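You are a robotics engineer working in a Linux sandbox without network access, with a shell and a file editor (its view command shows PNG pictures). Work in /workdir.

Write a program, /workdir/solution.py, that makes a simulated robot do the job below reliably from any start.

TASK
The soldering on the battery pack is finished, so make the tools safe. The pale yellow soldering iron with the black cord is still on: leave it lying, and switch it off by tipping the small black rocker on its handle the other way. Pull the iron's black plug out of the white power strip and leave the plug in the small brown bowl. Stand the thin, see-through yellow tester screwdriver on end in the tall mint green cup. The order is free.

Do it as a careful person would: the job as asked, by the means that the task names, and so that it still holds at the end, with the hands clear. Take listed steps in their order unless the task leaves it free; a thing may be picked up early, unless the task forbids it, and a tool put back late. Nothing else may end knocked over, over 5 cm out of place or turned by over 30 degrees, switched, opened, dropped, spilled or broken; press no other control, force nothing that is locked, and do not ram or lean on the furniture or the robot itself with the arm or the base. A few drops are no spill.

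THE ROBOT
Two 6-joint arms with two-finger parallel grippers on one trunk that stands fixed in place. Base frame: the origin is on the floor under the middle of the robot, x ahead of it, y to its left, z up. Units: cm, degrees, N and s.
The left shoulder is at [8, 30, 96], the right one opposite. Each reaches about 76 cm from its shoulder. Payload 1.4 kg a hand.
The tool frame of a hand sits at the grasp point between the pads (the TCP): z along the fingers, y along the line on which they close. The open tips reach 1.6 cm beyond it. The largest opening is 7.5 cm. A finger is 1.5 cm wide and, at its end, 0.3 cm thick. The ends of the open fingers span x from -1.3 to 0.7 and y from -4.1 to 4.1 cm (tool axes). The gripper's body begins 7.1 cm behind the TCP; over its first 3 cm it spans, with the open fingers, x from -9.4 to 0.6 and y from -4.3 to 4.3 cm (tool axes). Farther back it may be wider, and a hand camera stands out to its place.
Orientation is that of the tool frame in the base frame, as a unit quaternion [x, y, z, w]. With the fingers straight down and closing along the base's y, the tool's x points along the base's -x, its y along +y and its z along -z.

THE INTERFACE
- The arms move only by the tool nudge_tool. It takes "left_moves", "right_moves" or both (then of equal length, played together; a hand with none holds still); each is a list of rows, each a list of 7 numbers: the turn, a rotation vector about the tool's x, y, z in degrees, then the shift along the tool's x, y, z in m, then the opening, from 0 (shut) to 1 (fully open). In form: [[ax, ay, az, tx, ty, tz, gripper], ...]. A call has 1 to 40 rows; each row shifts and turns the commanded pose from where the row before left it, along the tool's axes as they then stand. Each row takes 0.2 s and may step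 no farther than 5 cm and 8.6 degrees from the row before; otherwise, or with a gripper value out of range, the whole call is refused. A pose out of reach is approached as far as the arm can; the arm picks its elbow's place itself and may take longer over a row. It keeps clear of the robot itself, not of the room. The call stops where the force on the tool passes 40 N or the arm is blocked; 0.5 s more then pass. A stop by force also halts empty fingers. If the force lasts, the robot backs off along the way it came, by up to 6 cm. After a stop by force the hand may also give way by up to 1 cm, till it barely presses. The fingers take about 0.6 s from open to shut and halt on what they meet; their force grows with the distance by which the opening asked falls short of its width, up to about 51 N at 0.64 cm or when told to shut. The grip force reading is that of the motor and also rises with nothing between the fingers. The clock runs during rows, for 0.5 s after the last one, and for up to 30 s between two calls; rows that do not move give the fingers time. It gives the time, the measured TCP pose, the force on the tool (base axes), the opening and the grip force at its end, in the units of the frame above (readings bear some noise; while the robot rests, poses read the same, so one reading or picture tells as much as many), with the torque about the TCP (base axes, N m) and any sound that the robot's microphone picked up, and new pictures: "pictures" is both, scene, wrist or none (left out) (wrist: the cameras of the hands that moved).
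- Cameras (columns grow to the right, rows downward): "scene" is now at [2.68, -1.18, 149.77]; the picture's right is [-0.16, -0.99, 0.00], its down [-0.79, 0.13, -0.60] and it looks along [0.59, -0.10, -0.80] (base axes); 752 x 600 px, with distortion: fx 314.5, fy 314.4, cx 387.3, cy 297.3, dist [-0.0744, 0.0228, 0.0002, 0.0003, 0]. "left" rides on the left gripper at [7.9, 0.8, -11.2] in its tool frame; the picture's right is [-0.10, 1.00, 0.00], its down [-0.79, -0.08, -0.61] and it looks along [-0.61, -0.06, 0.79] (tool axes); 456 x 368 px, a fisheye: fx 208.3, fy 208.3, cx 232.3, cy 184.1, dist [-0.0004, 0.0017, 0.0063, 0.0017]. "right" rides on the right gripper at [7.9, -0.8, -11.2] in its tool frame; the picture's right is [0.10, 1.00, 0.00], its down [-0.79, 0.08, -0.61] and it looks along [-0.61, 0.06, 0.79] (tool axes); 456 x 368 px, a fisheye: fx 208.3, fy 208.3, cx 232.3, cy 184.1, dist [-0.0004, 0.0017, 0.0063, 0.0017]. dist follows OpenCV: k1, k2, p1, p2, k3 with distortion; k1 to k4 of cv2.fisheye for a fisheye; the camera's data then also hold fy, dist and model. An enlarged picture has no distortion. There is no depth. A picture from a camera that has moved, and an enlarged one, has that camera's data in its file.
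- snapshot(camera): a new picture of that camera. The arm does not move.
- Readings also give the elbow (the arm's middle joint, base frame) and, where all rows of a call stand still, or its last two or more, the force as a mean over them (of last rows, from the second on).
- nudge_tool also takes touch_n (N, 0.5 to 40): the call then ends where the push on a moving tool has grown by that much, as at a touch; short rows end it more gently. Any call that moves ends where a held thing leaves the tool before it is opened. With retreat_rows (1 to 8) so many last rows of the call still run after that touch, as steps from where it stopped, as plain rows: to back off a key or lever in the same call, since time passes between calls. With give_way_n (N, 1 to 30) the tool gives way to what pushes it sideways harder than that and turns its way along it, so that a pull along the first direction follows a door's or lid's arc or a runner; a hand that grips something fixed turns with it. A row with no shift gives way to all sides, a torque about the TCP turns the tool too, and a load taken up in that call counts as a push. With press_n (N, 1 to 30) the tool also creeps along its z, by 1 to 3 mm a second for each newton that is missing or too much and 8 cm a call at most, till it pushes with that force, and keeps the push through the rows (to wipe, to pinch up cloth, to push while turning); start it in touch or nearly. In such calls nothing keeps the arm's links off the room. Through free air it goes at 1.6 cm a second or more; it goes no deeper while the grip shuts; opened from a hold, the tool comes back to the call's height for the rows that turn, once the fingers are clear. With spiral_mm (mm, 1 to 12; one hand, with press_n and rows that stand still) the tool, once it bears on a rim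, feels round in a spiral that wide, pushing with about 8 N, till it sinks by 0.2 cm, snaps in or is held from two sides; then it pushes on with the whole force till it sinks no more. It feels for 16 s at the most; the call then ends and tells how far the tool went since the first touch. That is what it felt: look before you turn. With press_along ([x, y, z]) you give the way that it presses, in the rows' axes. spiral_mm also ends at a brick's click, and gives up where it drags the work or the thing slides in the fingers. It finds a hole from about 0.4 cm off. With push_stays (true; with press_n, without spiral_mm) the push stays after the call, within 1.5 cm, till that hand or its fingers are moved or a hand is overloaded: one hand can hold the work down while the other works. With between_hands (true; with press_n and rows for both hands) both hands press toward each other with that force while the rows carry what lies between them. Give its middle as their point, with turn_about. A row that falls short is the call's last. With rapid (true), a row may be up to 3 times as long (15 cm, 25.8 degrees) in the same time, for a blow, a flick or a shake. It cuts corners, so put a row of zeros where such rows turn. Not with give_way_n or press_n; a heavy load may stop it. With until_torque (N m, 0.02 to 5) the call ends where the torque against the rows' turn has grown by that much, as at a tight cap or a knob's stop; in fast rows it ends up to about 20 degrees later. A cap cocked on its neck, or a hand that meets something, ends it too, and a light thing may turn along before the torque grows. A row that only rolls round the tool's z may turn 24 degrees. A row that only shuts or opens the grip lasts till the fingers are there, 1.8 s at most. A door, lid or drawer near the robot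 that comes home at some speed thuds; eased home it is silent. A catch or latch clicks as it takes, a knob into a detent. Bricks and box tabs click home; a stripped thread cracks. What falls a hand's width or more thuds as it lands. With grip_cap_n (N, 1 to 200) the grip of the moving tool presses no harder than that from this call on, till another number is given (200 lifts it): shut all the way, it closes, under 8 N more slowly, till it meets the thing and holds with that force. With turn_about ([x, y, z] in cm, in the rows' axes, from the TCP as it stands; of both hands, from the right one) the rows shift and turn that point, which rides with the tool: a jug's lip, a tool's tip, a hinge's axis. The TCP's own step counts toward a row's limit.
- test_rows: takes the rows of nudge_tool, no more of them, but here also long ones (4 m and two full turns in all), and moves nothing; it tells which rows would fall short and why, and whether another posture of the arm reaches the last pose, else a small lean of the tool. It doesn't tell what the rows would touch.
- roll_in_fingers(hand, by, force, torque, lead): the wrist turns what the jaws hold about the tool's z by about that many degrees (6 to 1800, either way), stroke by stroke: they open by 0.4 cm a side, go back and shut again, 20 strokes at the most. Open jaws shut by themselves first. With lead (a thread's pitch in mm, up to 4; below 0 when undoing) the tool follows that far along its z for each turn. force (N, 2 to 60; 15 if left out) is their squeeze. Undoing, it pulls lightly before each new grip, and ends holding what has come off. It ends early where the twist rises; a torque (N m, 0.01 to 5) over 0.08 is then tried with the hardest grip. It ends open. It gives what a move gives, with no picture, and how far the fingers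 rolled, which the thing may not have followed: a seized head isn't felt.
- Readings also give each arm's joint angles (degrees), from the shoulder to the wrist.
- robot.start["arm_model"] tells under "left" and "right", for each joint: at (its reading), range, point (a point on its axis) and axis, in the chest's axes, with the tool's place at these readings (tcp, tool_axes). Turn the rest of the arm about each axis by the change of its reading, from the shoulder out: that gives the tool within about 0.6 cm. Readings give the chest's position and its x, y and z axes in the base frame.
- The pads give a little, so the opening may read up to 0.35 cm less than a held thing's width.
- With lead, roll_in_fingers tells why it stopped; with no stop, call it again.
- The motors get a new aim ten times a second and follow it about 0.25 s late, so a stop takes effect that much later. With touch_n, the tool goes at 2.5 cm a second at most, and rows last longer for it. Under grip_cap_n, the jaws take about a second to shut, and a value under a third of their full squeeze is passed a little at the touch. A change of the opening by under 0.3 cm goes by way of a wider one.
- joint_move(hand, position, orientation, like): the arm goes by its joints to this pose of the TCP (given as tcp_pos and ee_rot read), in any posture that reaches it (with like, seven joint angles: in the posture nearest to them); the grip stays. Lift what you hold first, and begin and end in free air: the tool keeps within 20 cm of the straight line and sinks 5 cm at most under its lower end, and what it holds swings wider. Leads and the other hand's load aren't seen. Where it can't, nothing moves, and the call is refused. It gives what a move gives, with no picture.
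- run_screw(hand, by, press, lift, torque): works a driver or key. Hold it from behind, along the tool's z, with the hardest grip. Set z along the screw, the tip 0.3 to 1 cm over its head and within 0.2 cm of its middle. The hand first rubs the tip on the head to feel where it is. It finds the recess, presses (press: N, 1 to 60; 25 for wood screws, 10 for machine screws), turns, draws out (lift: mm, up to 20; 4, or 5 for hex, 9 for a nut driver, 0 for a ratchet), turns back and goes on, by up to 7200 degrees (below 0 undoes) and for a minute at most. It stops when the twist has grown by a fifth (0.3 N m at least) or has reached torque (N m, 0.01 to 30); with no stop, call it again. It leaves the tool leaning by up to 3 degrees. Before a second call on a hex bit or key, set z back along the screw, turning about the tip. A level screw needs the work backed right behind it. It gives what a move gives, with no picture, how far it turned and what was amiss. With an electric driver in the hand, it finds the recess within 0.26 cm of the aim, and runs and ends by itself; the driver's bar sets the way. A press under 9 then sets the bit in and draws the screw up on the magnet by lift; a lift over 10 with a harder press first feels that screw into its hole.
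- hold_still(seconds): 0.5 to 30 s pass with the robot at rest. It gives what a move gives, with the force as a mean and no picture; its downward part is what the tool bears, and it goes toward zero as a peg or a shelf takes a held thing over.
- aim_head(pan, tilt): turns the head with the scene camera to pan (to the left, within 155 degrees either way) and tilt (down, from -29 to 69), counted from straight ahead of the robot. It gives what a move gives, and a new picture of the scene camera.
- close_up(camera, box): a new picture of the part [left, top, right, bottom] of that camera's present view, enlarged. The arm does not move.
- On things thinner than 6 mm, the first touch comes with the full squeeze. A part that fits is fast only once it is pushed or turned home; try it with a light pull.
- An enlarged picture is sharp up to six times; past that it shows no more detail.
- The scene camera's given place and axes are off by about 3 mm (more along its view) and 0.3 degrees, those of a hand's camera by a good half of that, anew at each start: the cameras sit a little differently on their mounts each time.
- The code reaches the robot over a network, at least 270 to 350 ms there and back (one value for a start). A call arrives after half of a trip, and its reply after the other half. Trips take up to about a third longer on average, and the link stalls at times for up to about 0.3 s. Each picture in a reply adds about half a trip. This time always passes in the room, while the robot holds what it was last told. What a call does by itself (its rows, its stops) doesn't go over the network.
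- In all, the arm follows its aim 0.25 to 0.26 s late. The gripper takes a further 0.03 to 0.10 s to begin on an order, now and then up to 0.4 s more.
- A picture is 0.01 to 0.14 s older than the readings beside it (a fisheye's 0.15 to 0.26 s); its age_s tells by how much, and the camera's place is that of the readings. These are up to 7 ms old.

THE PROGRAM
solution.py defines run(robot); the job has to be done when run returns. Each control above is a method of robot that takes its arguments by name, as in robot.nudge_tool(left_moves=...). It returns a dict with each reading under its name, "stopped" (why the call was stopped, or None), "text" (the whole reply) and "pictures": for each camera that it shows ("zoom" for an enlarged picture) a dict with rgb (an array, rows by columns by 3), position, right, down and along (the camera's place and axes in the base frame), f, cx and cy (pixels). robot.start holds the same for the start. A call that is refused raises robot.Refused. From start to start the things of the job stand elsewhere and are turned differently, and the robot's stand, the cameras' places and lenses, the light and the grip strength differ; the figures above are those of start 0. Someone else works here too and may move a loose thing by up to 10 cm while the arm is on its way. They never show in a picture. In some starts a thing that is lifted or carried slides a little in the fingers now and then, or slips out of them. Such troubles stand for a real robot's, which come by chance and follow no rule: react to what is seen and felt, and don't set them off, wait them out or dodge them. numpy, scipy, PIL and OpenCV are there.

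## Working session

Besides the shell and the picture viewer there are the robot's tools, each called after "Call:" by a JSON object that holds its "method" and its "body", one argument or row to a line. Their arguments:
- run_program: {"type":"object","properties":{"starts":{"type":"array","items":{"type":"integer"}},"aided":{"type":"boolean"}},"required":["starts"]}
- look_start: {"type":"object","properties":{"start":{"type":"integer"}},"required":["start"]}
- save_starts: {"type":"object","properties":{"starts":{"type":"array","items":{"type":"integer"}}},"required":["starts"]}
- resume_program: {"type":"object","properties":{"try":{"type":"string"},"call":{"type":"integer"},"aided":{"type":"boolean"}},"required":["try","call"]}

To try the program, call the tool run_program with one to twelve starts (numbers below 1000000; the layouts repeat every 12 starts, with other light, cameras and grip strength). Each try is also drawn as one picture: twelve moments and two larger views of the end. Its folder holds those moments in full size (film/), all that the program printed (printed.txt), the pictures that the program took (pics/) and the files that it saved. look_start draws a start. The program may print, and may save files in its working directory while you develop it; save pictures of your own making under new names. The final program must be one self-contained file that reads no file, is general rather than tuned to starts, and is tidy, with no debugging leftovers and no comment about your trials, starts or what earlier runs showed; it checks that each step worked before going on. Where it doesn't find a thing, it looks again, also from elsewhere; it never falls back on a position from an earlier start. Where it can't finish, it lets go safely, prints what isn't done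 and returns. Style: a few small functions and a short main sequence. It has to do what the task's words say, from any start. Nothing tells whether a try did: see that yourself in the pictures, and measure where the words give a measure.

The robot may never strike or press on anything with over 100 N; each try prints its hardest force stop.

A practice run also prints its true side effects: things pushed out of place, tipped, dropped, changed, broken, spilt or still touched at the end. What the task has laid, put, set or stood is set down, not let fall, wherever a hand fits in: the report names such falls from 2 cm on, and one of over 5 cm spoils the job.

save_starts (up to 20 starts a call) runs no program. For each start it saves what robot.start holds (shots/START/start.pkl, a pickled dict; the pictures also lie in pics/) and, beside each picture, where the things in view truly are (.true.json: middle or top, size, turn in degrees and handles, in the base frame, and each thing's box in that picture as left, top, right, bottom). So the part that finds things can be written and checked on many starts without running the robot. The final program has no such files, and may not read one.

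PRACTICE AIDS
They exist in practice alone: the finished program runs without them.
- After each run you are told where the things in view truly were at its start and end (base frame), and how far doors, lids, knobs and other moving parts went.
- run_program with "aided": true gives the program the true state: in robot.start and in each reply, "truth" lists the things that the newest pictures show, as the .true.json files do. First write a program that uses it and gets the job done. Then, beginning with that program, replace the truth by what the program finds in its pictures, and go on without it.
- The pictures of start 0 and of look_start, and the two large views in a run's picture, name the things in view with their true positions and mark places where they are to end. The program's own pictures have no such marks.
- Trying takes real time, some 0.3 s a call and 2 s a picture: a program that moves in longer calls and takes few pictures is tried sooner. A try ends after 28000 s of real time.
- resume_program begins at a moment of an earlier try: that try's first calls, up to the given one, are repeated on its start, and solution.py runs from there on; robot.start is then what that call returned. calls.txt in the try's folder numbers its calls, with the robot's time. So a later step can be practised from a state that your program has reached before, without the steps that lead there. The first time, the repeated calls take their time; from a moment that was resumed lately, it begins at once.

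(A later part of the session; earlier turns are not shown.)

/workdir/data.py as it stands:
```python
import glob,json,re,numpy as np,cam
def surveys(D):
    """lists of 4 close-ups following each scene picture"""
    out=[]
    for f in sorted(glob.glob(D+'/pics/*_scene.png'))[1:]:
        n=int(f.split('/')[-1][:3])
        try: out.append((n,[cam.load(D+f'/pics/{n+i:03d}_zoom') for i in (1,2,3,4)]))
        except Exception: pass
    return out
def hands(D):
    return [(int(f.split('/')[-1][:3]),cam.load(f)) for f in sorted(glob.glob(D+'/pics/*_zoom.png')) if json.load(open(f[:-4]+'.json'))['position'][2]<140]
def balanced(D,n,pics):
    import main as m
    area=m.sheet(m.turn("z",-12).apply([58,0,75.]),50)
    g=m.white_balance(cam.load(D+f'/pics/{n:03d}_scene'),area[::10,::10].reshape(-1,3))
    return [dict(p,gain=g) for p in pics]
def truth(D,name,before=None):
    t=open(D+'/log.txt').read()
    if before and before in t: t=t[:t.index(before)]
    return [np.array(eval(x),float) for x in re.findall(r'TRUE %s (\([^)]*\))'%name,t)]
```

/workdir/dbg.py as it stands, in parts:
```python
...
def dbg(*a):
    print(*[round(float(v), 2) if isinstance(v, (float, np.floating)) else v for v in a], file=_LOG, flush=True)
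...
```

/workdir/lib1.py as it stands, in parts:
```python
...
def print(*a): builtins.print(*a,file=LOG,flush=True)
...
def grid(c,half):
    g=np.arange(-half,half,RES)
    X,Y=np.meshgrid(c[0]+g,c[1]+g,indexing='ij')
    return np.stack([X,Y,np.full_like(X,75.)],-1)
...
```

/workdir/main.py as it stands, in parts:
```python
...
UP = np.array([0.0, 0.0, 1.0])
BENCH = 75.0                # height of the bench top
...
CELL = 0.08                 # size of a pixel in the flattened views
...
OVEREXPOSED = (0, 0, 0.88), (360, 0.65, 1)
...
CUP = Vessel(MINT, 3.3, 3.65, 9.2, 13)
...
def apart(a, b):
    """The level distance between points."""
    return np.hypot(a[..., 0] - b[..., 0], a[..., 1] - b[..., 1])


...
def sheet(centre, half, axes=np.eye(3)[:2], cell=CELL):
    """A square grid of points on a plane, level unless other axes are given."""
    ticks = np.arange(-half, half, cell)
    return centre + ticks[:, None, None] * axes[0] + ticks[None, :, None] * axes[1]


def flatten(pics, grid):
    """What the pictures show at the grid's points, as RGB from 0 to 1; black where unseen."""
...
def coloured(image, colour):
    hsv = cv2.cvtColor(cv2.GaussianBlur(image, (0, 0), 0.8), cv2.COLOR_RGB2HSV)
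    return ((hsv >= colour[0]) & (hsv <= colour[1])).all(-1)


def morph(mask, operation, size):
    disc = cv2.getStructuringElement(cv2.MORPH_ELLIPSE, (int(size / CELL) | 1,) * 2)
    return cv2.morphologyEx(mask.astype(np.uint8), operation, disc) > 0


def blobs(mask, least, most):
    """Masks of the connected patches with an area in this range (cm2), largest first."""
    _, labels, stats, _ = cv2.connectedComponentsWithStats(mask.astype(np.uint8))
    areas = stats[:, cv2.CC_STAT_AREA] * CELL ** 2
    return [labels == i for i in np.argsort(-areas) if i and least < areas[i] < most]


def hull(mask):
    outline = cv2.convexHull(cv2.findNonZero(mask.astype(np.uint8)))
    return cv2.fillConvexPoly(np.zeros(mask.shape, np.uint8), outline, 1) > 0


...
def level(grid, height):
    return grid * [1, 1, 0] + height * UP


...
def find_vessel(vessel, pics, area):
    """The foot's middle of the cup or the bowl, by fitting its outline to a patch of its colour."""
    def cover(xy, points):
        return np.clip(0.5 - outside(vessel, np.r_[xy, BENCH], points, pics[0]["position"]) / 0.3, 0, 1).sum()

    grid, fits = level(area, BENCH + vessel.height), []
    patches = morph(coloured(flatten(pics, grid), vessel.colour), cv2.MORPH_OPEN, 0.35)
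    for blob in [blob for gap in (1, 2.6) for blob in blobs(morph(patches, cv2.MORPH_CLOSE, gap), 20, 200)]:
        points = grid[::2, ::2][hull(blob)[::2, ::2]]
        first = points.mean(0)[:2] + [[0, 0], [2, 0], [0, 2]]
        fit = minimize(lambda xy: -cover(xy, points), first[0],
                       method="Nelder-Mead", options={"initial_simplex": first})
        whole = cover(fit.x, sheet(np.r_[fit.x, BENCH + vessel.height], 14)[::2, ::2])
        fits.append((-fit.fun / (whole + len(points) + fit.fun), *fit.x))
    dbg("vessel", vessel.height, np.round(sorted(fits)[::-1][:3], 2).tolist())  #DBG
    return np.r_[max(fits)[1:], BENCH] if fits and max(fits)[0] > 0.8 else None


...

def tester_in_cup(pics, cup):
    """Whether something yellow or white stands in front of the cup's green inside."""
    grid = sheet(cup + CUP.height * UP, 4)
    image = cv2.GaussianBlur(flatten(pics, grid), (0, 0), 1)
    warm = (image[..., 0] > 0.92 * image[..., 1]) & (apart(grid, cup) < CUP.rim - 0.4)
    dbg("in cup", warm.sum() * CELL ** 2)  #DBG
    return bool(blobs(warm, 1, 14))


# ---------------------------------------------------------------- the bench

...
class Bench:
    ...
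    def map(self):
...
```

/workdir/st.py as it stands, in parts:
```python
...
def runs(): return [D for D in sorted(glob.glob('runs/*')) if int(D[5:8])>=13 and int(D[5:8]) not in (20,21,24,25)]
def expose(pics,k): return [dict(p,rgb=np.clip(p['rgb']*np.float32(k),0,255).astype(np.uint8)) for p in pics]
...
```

```bash
cd /workdir && sed -n 640,1000p main.py; cat build.sh; cat t14.py; cat st.py
```

```text
            for arm in self.arms:
                if not (arm.held or arm.parked):
                    arm.grip(min(arm.width + 1.5, 7.5))
        return None


def best(arm, pos, rot, lift, opening, cost):
    """The safest of these hand poses, their cost counted in."""
    safety = arm.rate(pos, rot, lift, opening)
    i = np.argmax(safety - cost - 5 * (safety < 0.3))
    dbg("best", arm.side, pos[i], heading(rot[i].apply(UP)), np.degrees(np.arccos(np.clip(-rot[i].apply(UP)[2], -1, 1))), arm.joints(pos[i], rot[i])[0][0], safety[i], cost[i])  #DBG
    need(safety[i] > 0, "there is no safe way for the hand")
    return pos[i], rot[i]


def pointing(headings, tilts):
    """Hand orientations: the fingers lean from straight down by the tilt, toward the heading."""
    return turn("ZY", np.c_[headings, 180 - tilts])


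def recheck(arm, finder, near):
    """Look at a thing again from close by, as it may have been moved in the meantime."""
    area = sheet(near, 20)
    found = finder([arm.look()], area)
    found = finder([arm.bench.look_at(near)], area) if found is None else found
    dbg("RECHECK", found)  #DBG
    return need(found, "it is no longer where it was")


def standing(rod, centre, leans, room):
    """Hand poses that put a rod's foot on a vessel's floor, up to `room` off the middle if it leans."""
    spin, lean, toward = choices(range(0, 360, 10), leans, range(0, 360, 20))
    rot = turn("ZYZ", np.c_[toward, lean, spin - toward]) * Rotation.align_vectors([-UP], [rod.axis])[0]
    foot = centre + 0.5 * UP - turn("z", toward[:, None]).apply([room, 0, 0]) * np.minimum(lean / 25, 1)[:, None]
    return foot - rot.apply(rod.foot), rot, lean


def put_in(arm, vessel, centre, options, observe):
    """Carry the held thing over a vessel, plan anew while either of them has shifted, and set it down."""
    for _ in range(5):
        pos, rot, cost = options(arm, arm.held, centre)
        pos, rot = best(arm, pos, rot, vessel.hover, arm.width + 1.1, cost + (arm.rot.inv() * rot).magnitude() / 10)
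        over = level(centre - rot.apply(arm.held.foot), pos[2] + vessel.hover)
        arm.travel(over, rot)
        seen = recheck(arm, partial(find_vessel, vessel), centre)
        if apart(seen, centre) > 1:
            centre = arm.bench.vessels[vessel] = seen
        planned, arm.held = arm.held, observe(arm)
        dbg("held", planned, arm.held)  #DBG
        if apart(over + rot.apply(arm.held.foot), centre) < 1.2 and np.linalg.norm(arm.held.foot - planned.foot) < 1.5:
            pos = pos + rot.apply(planned.foot - arm.held.foot)
            arm.descend(over + rot.apply(planned.foot - arm.held.foot), rot, [0], 0.6)
            arm.descend(pos, rot, [3.5, 1.2, 0], 0.4)
            dbgpic(arm, [130, 70, 330, 230])  #DBG
            return need(arm.pos[2] < pos[2] + 2.5, "it does not go in")
    raise Setback("it does not come to rest over its place")


# ---------------------------------------------------------------- the iron

def iron_is_off(place):
    return place.find(find_rocker, "iron").off


def switch_off(place):
    """Press the rocker's O end down with the shut fingertips, in short steps till it clicks."""
    arm, rocker = place.arms[0], place.find(find_rocker, "iron")
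    side, twist, tilt = choices((-90, 90), range(-30, 31, 10), (0, 10, 20))
    rot = pointing(heading(rocker.axis) + side + twist, tilt)
    pos, rot = best(arm, rocker.pos - rot.apply(1.6 * UP), rot, 7, 0, abs(twist) / 40 + tilt / 20)
    arm.grip(0)
    arm.travel(pos + 7 * UP, rot)
    need(apart(recheck(arm, find_rocker, rocker.pos).pos, rocker.pos) < 2, "the iron was moved")
    arm.descend(pos, rot, [2.5], 0.5)
    pic = arm.look()
    rocker = find_rocker([pic], sheet(rocker.pos, 12)) or rocker
    pos = rocker.pos + 0.17 * rocker.axis - rot.apply(1.6 * UP) - arm.off_centre(pic)
    dbg("off centre", arm.off_centre(pic))  #DBG
    arm.descend(pos, rot, [1.2, 0.6], 0.12)
    for _ in range(6):
        need(arm.line(level(pos, max(arm.pos[2] - 0.45, pos[2] - 0.8)), pace=0.4), "the hand was stopped")
        if "click" in arm.reply["text"]:
            break
    dbgpic(arm, [180, 110, 280, 190])  #DBG


# ---------------------------------------------------------------- the plug

def plug_is_in_bowl(place):
    return plug_in_bowl(place.bench.pics, place.find(partial(find_vessel, BOWL), "bowl"))


def pull_plug(place):
    """Take the plug low down, just over the strip, and draw it straight up."""
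    arm, plug = place.arms[0], place.find(find_plug, "plug")
    place.plugged = place.bench.pics, plug.pos
    bearing, tilt = choices(range(-90, 91, 3), range(20, 66, 2))
    askew = abs((bearing - heading(plug.axis) + 45) % 90 - 45)

    def plan():
        rot = pointing(bearing, tilt)
        tips = plug.pos + turn("z", bearing[:, None]).apply([0.45, 0, 0.3])
        return best(arm, tips - rot.apply([0.55, 0, 1.6]), rot, 9, 5, askew / 20 + tilt / 200)

    arm.grip(5)
    pos, rot = plan()
    arm.travel(pos + 8 * UP, rot)
    arm.look()
    arm.descend(*plan(), [5], 0.6)
    arm.look()
    pos, rot = plan()
    arm.descend(pos, rot, [2.5, 1, 0], 0.3)
    arm.take(Rod(rot.inv().apply(plug.pos - 1.4 * UP - arm.pos), rot.inv().apply(-UP), PLUG), 1.2, 3)
    arm.line(arm.pos + 9 * UP, pace=0.8, keep=0)
    need(arm.pos[2] > pos[2] + 3, "the plug did not come out")
    arm.held = feel_plug(arm)
    return arm


def pick_up_plug(place):
    """Take the fallen plug across its body, as squarely as the reach allows."""
    arm, plug = place.arms[0], place.find(partial(find_loose_plug, *place.plugged), "fallen plug", by_hand=False)
    bearing, tilt, roll = choices(range(-90, 91, 6), range(0, 66, 5), range(-60, 61, 10))
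    rots = pointing(bearing, tilt) * turn("z", roll[:, None])
    closing, lowest = rots.apply([0, 1, 0]), (rots.as_matrix()[:, 2] @ fingers(4.2).T).min(1)

    def plan(middle):
        pos = middle - rots.apply([-0.3, 0, 0.7])
        pos[:, 2] = np.maximum(pos[:, 2] - 0.2, BENCH + 0.2 - lowest)
        return best(arm, pos, rots, 7, 4.2, 5 * (closing @ plug.axis) ** 2 + 8 * abs(closing[:, 2]))

    arm.grip(4.2)
    pos, rot = plan(plug.pos)
    arm.travel(pos + 7 * UP, rot)
    middle = range_plug(arm.look(), place.bench.view["position"], plug.pos)
    pos, rot = plan(middle)
    arm.descend(pos, rot, [7, 4], 0.5)
    arm.look()
    arm.descend(pos, rot, [2.5, 1.2, 0], 0.3)
    length = PLUG if middle[2] > STRIP + 1.6 else 4
    arm.take(Rod(rot.inv().apply(middle - length / 2 * UP - arm.pos), rot.inv().apply(-UP), length), 0.1, 3.6)
    arm.line(arm.pos + 8 * UP, keep=0)
    return arm


def take_plug(place):
    seated = place.plugged and find_plug(place.bench.pics, place.bench.area)
    in_socket = not place.plugged or seated and apart(seated.pos, place.plugged[1]) < 0.6
    return pull_plug(place) if in_socket else pick_up_plug(place)


def feel_plug(arm):
    """The held plug; if the fingers have closed further, it has slid down and hangs by its cord."""
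    return arm.held if arm.width > 1.2 else Rod(7 * arm.held.axis, arm.held.axis, 7)


def bowl_options(arm, rod, bowl):
    """A plug that is held upright and firmly is set down leaning, so that it lies down when let go."""
    pos, rot, lean = standing(rod, bowl, (0, 15, 22, 28, 35, 45), 2.2)
    lean_cost = np.interp(lean, [15, 28, 45], [2, 0, -0.3]) if rod.length == PLUG else abs(lean - 10) / 15
    return pos, rot, lean_cost + np.abs(rot.apply([0, 1, 0])[:, 2]) / 2


def unplug(place):
    bowl = place.find(partial(find_vessel, BOWL), "bowl")
    arm = place.carrier() or take_plug(place)
    dbgslip(place, arm, bowl, "plug")  #DBG
    put_in(arm, BOWL, bowl, bowl_options, feel_plug)
    arm.grip(max(arm.width, 2.3) + 1.1)
    dbgpic(arm, [130, 70, 330, 230])  #DBG


# ---------------------------------------------------------------- the tester

def tester_is_in_cup(place):
    return tester_in_cup(place.bench.pics, place.find(partial(find_vessel, CUP), "cup"))


def cup_options(arm, rod, cup):
    """The tester goes in upright, with the hand beside the head camera's line of sight."""
    pos, rot, lean = standing(rod, cup, (0, 8, 16, 24), 1.6)
    aside = (pos + rot.apply(WRIST) - cup) @ turn("z", heading(cup)).apply([0, np.sign(arm.base[1]), 0])
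    return pos, rot, lean / 30 + np.clip(9 - aside, 0, 9) / 4


def grasps(arm, tester, cup):
    """Ways to take the lying tester near one end, each rated by that grasp and by the way into the cup."""
    twist, bank = choices(range(-30, 31, 10), range(-18, 19, 6))
    for end, facing, tilt in product((1, -1), (0, 180), range(-10, 41, 5)):
        axis = end * tester.axis
        rot = turn("ZXY", np.c_[heading(axis) + twist, bank, np.full(len(bank), 180 - tilt)]) * turn("z", facing)
        depth = 1.6 + 0.55 * (abs(np.sin(np.radians(tilt))) - 1) / np.cos(np.radians(tilt))
        pos = tester.pos - (TESTER / 2 - OVERHANG) * axis - rot.apply(depth * UP)
        score = arm.rate(pos, rot, 7, 3.2) - abs(twist) / 40 - abs(bank) / 30
        if score.max() > -0.5:
            way = turn("yz", [tilt - 180, facing]).apply([1, 0, 0])
            rod = Rod(depth * UP + (TESTER - OVERHANG) * way, way, TESTER)
            into, turned, cost = cup_options(arm, rod, cup)
            total = min(score.max(), np.max(arm.rate(into, turned, CUP.hover, 3.2) - cost))
            total -= 0.5 * (end < 0) + 0.3 * (facing != 0) + 0.3 * (arm.side == "left")
            yield total, arm, pos[score.argmax()], rot[score.argmax()], rod


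def take_tester(place, cup):
    """Pick the tester up with the hand that has the safer way; that arm is returned."""
    tester = place.find(find_tester, "tester")
    ways = [way for arm in place.arms for way in grasps(arm, tester, cup)]
    need(len(ways) > 0, "there is no safe way to take the tester")
    arm, pos, rot, rod = max(ways, key=lambda way: way[0])[1:]
    dbg("grasp", max(way[0] for way in ways), arm.side, pos, rod)  #DBG
    arm.grip(3.2)
    arm.travel(pos + 7 * UP, rot)
    need(apart(recheck(arm, find_tester, tester.pos).pos, tester.pos) < 1.5, "the tester was moved")
    arm.descend(pos, rot, [3], 0.5)
    arm.look()
    arm.descend(pos, rot, [1.5, 0.6, 0], 0.2)
    arm.take(rod, 0.15, 1.9)
    arm.line(arm.pos + 7 * UP, keep=0)
    return arm


def see_tester(arm):
    """The held tester as the head camera sees it: it may have turned or slid between the pads."""
    foot, axis = arm.pos + arm.rot.apply(arm.held.foot), arm.rot.apply(arm.held.axis)
    pivot = foot - (TESTER - OVERHANG) * axis
    grid = sheet(pivot + 10 * axis, 11, [axis, np.cross(axis, arm.rot.apply([0, 1, 0]))])
    image = flatten([arm.bench.look_at(foot)], grid)
    dbgimg("held", image)  #DBG
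    for blob in blobs(morph(coloured(image, DULL_YELLOW), cv2.MORPH_CLOSE, 0.8), 3, 25):
        middle, along, length, width = extent(grid[blob])
        along = along * np.sign(along @ axis)
        dbg("held?", middle, along, length, width, np.linalg.norm(np.cross(middle - pivot, along)))  #DBG
        if length > 5 and width < 2.2 and np.linalg.norm(np.cross(middle - pivot, along)) < 2.5:
            above = (middle - pivot) @ along
            reach = above + length / 2 + (BLADE if arm.width > 0.9 else CAP)
            foot = middle + (np.clip(reach, TESTER - OVERHANG - 0.5, TESTER - 1) - above) * along
            dbg("FOOT", foot, reach)  #DBG
            return Rod(*arm.rot.inv().apply([foot - arm.pos, along]), TESTER)
    print("The arm hides the held tester; going by the grasp.")
    return arm.held


def stow_tester(place):
    cup = place.find(partial(find_vessel, CUP), "cup")
    arm = place.carrier() or take_tester(place, cup)
    dbgslip(place, arm, cup, "tester")  #DBG
    put_in(arm, CUP, cup, cup_options, see_tester)
    arm.grip(3.6)
    arm.line(arm.pos - arm.rot.apply(5 * UP) + 2 * UP)
    place.bench.tallest = TESTER


STEPS = [("switching the iron off", switch_off, iron_is_off),
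         ("leaving its plug in the bowl", unplug, plug_is_in_bowl),
         ("standing the tester in the cup", stow_tester, tester_is_in_cup)]


def run(robot):
    robot = dbgwrap(robot)  #DBG
    place = Workplace(robot)
    place.survey()
    for _, step, is_done in STEPS:
        if step.__name__ in _SKIP: continue  #DBG
        for _ in range(ATTEMPTS):
            if _ >= _MAXTRY: break  #DBG
            dbg("==== STEP", step.__name__, _)  #DBG
            place.attempt(step, place)
            place.survey()
            if not place.carrier() and place.attempt(is_done, place):
                break
        if place.carrier():
            place.attempt(place.carrier().put_back)
            place.survey()
    for name, _, is_done in STEPS:
        print("Done:" if place.attempt(is_done, place) else "Not done:", name)
#!/bin/bash
# dev build: debug helpers appended; "final": debug lines stripped
cd /workdir
if [ "$1" = final ]; then grep -v '#DBG' main.py > solution.py; else (cat main.py dbg.py; echo "_SKIP='$SKIP'; _SLIP='$SLIP'.split(); _MAXTRY=${MAXTRY:-9}") > solution.py; fi
python3 -m py_compile solution.py
import data, main as m, numpy as np, cv2, mont, sys
sys.argv=['',''];import st
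ims=[]
for D in ('runs/014_start139','runs/019_start180','runs/026_start5023','runs/019_start187'):
    S=data.surveys(D); t=np.array(st.L[int(D.split('start')[1])%12][2]); g=m.sheet(np.r_[t-[4,0],84.2],10)
    row=[]
    for k in (1,1.05,1.1,1.15,1.2,1.3,1.4):
        pics=st.expose(data.balanced(D,*S[0]),k); st.LOG.clear(); m.find_vessel(m.CUP,pics,m.sheet(np.r_[t,75],22)); row.append(st.LOG[0][2][0][0] if st.LOG[0][2] else 0)
        if k in (1,1.2):
            im=m.flatten(pics,g); ims+=[(x[::-1,::-1,::-1]*255).astype(np.uint8) for x in (im,np.dstack([m.coloured(im,m.MINT)]*3)*1.)]
    print(D,row,pics[0]['gain'])
mont.mont(ims,'pics/a.png',8,250)
# the other finders under changed exposure
import data, main as m, numpy as np, glob, sys, cv2, mont, re
from multiprocessing import Pool
from functools import partial
np.set_printoptions(precision=2,suppress=True,linewidth=200)
LOG=[]
m.dbg=lambda *a: LOG.append(a); m.dbgimg=lambda *a:None
cv2.setNumThreads(1)
L=[[(69.5,-40.5),(61.3,-20.1),(54.3,-7.7),(47.3,8.1)],[(64.5,-40.5),(57.7,-29.6),(46.7,-10.6),(41.3,9.4)],[(69.5,-40.5),(55.2,-32.5),(55,-11.6),(46.3,9.4)],[(69.5,-40.5),(69.2,-29.9),(54.5,-17.6),(46.3,9.4)],[(69.5,-35.5),(67.6,-21.4),(56.2,-2.5),(46.3,14.4)],[(69.5,-40.5),(56.8,-24),(59.8,-11.5),(46.3,9.4)],[(74.5,-45.5),(74,-36.5),(61.6,-22.5),(53.3,5.5)],[(74.5,-45.5),(63.7,-31.9),(59.7,-11.4),(51.3,4.4)],[(64.5,-40.5),(59.2,-27.6),(54,-15.7),(41.3,9.4)],[(74.5,-40.5),(58.7,-32.1),(63.6,-7.8),(51.3,9.4)],[(69.5,-40.5),(64.9,-31.5),(57.1,-7.8),(47.8,6.8)],[(69.5,-35.5),(55.4,-17.9),(62,-2.2),(47.6,14.3)]]
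F=[('plug',m.find_plug),('bowl',partial(m.find_vessel,m.BOWL)),('cup',partial(m.find_vessel,m.CUP)),('tester',m.find_tester)]
area=m.sheet(m.turn("z",-12).apply([58,0,75.]),50)
def runs(): return [D for D in sorted(glob.glob('runs/*')) if int(D[5:8])>=13 and int(D[5:8]) not in (20,21,24,25)]
def expose(pics,k): return [dict(p,rgb=np.clip(p['rgb']*np.float32(k),0,255).astype(np.uint8)) for p in pics]
which=sys.argv[1].split(','); K=[float(x) for x in sys.argv[2:]] or [1]
def crop(pics,c,z,t):
    im=(np.clip(m.flatten(pics,m.sheet(np.r_[c[:2],z],12,cell=0.075))[::-1,::-1,::-1],0,1)*255).astype(np.uint8).copy(); cv2.putText(im,t,(2,14),0,0.5,(0,0,255)); return im
def work(D):
    out=[]; S=data.surveys(D); T=np.array(L[int(D.split('start')[1])%12])
    for k in K if S else []:
        pics=expose(data.balanced(D,*S[0]),k)
        for (name,f),t in zip(F,T):
            if name not in which: continue
            LOG.clear(); r=f(pics,area); p=r.pos if isinstance(r,m.Thing) else r
            e=None if r is None else m.apart(p,t)
            if e is None or e>1.4 or (name=='tester' and r.axis[1]<0.9): out.append((f'{D[5:]} {name} {k} {e} {[a[1:] for a in LOG][:2]}',crop(pics,t,78,f'{D[9:]} {name} {k}')))
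        if 'end' in which:
            P=open(D+'/printed.txt').read(); last=expose(data.balanced(D,*S[-1]),k)
            for name,v,check,key in (('bowl',m.BOWL,m.plug_in_bowl,'Done: leaving'),('cup',m.CUP,m.tester_in_cup,'Done: standing')):
                t=T[1 if name=='bowl' else 2]
                for ps,want in [(pics,False)]+[(last,True)]*(key in P):
                    c=m.find_vessel(v,ps,m.sheet(np.r_[t,75],22)); LOG.clear()
                    if c is None or check(ps,c)!=want: out.append((f'{D[5:]} in {name} {k} want {want} {c} {LOG}',crop(ps,t,78,f'{D[9:]} in {name} {k}')))
    return out
if __name__=='__main__':
    R=[x for o in Pool(2).map(work,runs()) for x in o]
    for t,_ in R: print(re.sub(r'np.float\d+|array|\s+(?=\s)','',t)[:190])
    print(len(runs()),'runs',len(R),'bad')
    if R: mont.mont([im for _,im in R][:18],'pics/a.png',6,320)
```

```bash
cd /workdir && cp main.py main_v6.py && python3 - <<'E'
s=open('main.py').read()
old=s[s.index("    grid, fits = level(area, BENCH + vessel.height), []"):s.index("        points = grid[::2, ::2][hull(blob)[::2, ::2]]")]
new='''    grid, fits = level(area, BENCH + vessel.height), []
    image = flatten(pics, grid)
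    true, bleached = coloured(image, vessel.colour), coloured(image, OVEREXPOSED)
    masks = [morph(morph(mask, cv2.MORPH_OPEN, 0.35), cv2.MORPH_CLOSE, gap)
             for mask, gap in ((true, 1), (true, 2.6), (true | bleached, 1))]
    for blob in [blob for mask in masks for blob in blobs(mask, 20, 200) if true[blob].mean() > 0.2]:
'''
s=s.replace(old,new)
open('main.py','w').write(s)
E
time python3 t14.py
```

```text
runs/014_start139 [0.96, 0.96, 0.96, 0.96, 0.96, 0.95, 0.95] [1.1  1.   0.97]
runs/019_start180 [0.96, 0.96, 0.96, 0.96, 0.96, 0.96, 0.96] [1.03 1.   1.  ]
runs/026_start5023 [0.96, 0.96, 0.96, 0.96, 0.96, 0.96, 0.96] [0.92 1.   1.07]
runs/019_start187 [0.95, 0.95, 0.95, 0.95, 0.95, 0.95, 0.95] [1.02 1.   0.96]
real	0m11.066s
user	0m10.734s
sys	0m0.425s
```

```bash
cd /workdir && time python3 st.py cup,bowl 1 1.2 2>&1 | tail -30
```

```text
015_start151 bowl 1.0 1.4298843178229097 [(2.7, [[0.94, 64.74, -32.88], [0.94, 64.74, -32.88], [0.94, 64.74, -32.88]])]
97 runs 1 bad
real	2m31.451s
user	4m35.505s
sys	0m7.091s
```

```bash
cd /workdir && time python3 st.py end 0.8 1 1.25 2>&1 | tail -40
```

```text
014_start135 in bowl 1.0 want True [ 68.79 -29.4 75. ] [('in bowl', [((9.952), (3.326682883506461))])]
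014_start135 in bowl 1.25 want True [ 68.78 -29.4 75. ] [('in bowl', [((9.792), (3.3354576667951514))])]
014_start138 in cup 1.25 want False [ 61.59 -22.14 75. ] [('in cup', (2.4256))]
014_start139 in cup 1.25 want False [ 59.53 -10.97 75. ] [('in cup', (4.8448))]
018_start179 in cup 1.25 want False [62.56 -2.79 75. ] [('in cup', (1.8944))]
019_start180 in cup 1.25 want False [54.34 -7.74 75. ] [('in cup', (3.2640000000000002))]
019_start187 in cup 1.25 want False [ 58.91 -11.49 75. ] [('in cup', (1.0752000000000002))]
022_start203 in cup 1.25 want False [62.1 -1.45 75. ] [('in cup', (5.1008000000000004))]
023_start210 in cup 1.25 want False [ 61.85 -22.27 75. ] [('in cup', (3.6864000000000003))]
97 runs 9 bad
real	2m35.420s
user	4m51.955s
sys	0m9.377s
```

View /workdir/pics/a.png

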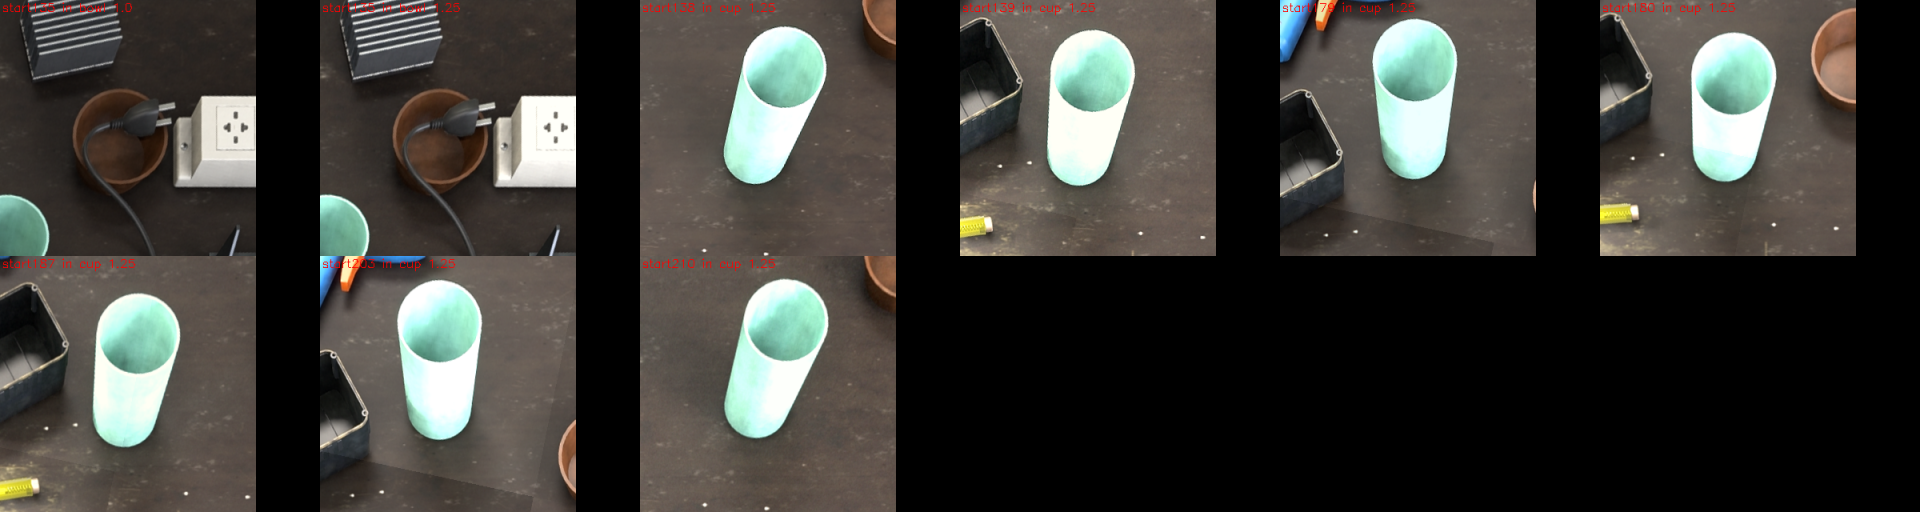

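```bash
cd /workdir && cat > t15.py <<'E'
import data, main as m, numpy as np, cv2, sys
sys.argv=['',''];import st
from multiprocessing import Pool
def areas(pics,cup):
    grid = m.sheet(cup + m.CUP.height * m.UP, 4)
    image = cv2.GaussianBlur(m.flatten(pics, grid), (0, 0), 1)
    warm = (image[..., 0] > 0.92 * image[..., 1]) & (m.apart(grid, cup) < m.CUP.rim - 0.4)
    out=[]
    for w in (warm, warm&(image[...,2]<0.8), warm&(image[...,2]<0.7), warm&(image[...,2]<0.8*image[...,1])):
        b=m.blobs(w,0,99); out.append(b[0].sum()*m.CELL**2 if b else 0)
    return out
def work(D):
    S=data.surveys(D); T=np.array(st.L[int(D.split('start')[1])%12]); o=[]
    if not S: return o
    P=open(D+'/printed.txt').read()
    for ps,want in [(data.balanced(D,*S[0]),0)]+[(data.balanced(D,*S[-1]),1)]*('Done: standing' in P):
        c=m.find_vessel(m.CUP,ps,m.sheet(np.r_[T[2],75],22))
        for k in (0.75,1,1.3): o.append([want,k,*areas(st.expose(ps,k),c)])
    return o
if __name__=='__main__':
    R=np.array([x for o in Pool(2).map(work,st.runs()) for x in o])
    for k in (0.75,1,1.3):
        print(k,'empty max',R[(R[:,0]==0)&(R[:,1]==k)][:,2:].max(0),'full min',R[(R[:,0]==1)&(R[:,1]==k)][:,2:].min(0),'p5',np.percentile(R[(R[:,0]==1)&(R[:,1]==k)][:,2:],5,axis=0))
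E
time python3 t15.py
```

```text
0.75 empty max [0.03 0.03 0.   0.  ] full min [1.36 1.36 1.36 0.92] p5 [4.27 4.27 4.27 2.69]
1 empty max [0.03 0.   0.   0.  ] full min [1.36 1.36 1.36 0.92] p5 [4.27 4.27 4.23 2.69]
1.3 empty max [5.99 0.   0.   0.  ] full min [1.34 1.34 1.34 0.83] p5 [4.26 3.86 3.04 2.63]
real	0m46.071s
user	1m23.888s
sys	0m4.717s
```

```bash
cd /workdir && python3 - <<'E'
s=open('main.py').read()
old=s[s.index('def tester_in_cup'):s.index('# ---------------------------------------------------------------- the bench')]
new='''def tester_in_cup(pics, cup):
    """Whether something yellow or cream stands in front of the cup's green inside."""
    grid = sheet(cup + CUP.height * UP, 4)
    red, green, blue = cv2.split(cv2.GaussianBlur(flatten(pics, grid), (0, 0), 1))
    warm = (red > 0.92 * green) & (blue < 0.8) & (apart(grid, cup) < CUP.rim - 0.4)
    dbg("in cup", warm.sum() * CELL ** 2)  #DBG
    return bool(blobs(warm, 0.6, 14))


'''
s=s.replace(old,new)
open('main.py','w').write(s)
E
./build.sh final && grep -n -i -E "dbg|_SKIP|_MAXTRY|open\(|truth" solution.py; awk 'length>120' solution.py; python3 -m pyflakes solution.py 2>&1 | head; wc -l solution.py; cp solution.py final_b.py
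```

```text
python3.13: No module named pyflakes
882 solution.py
```

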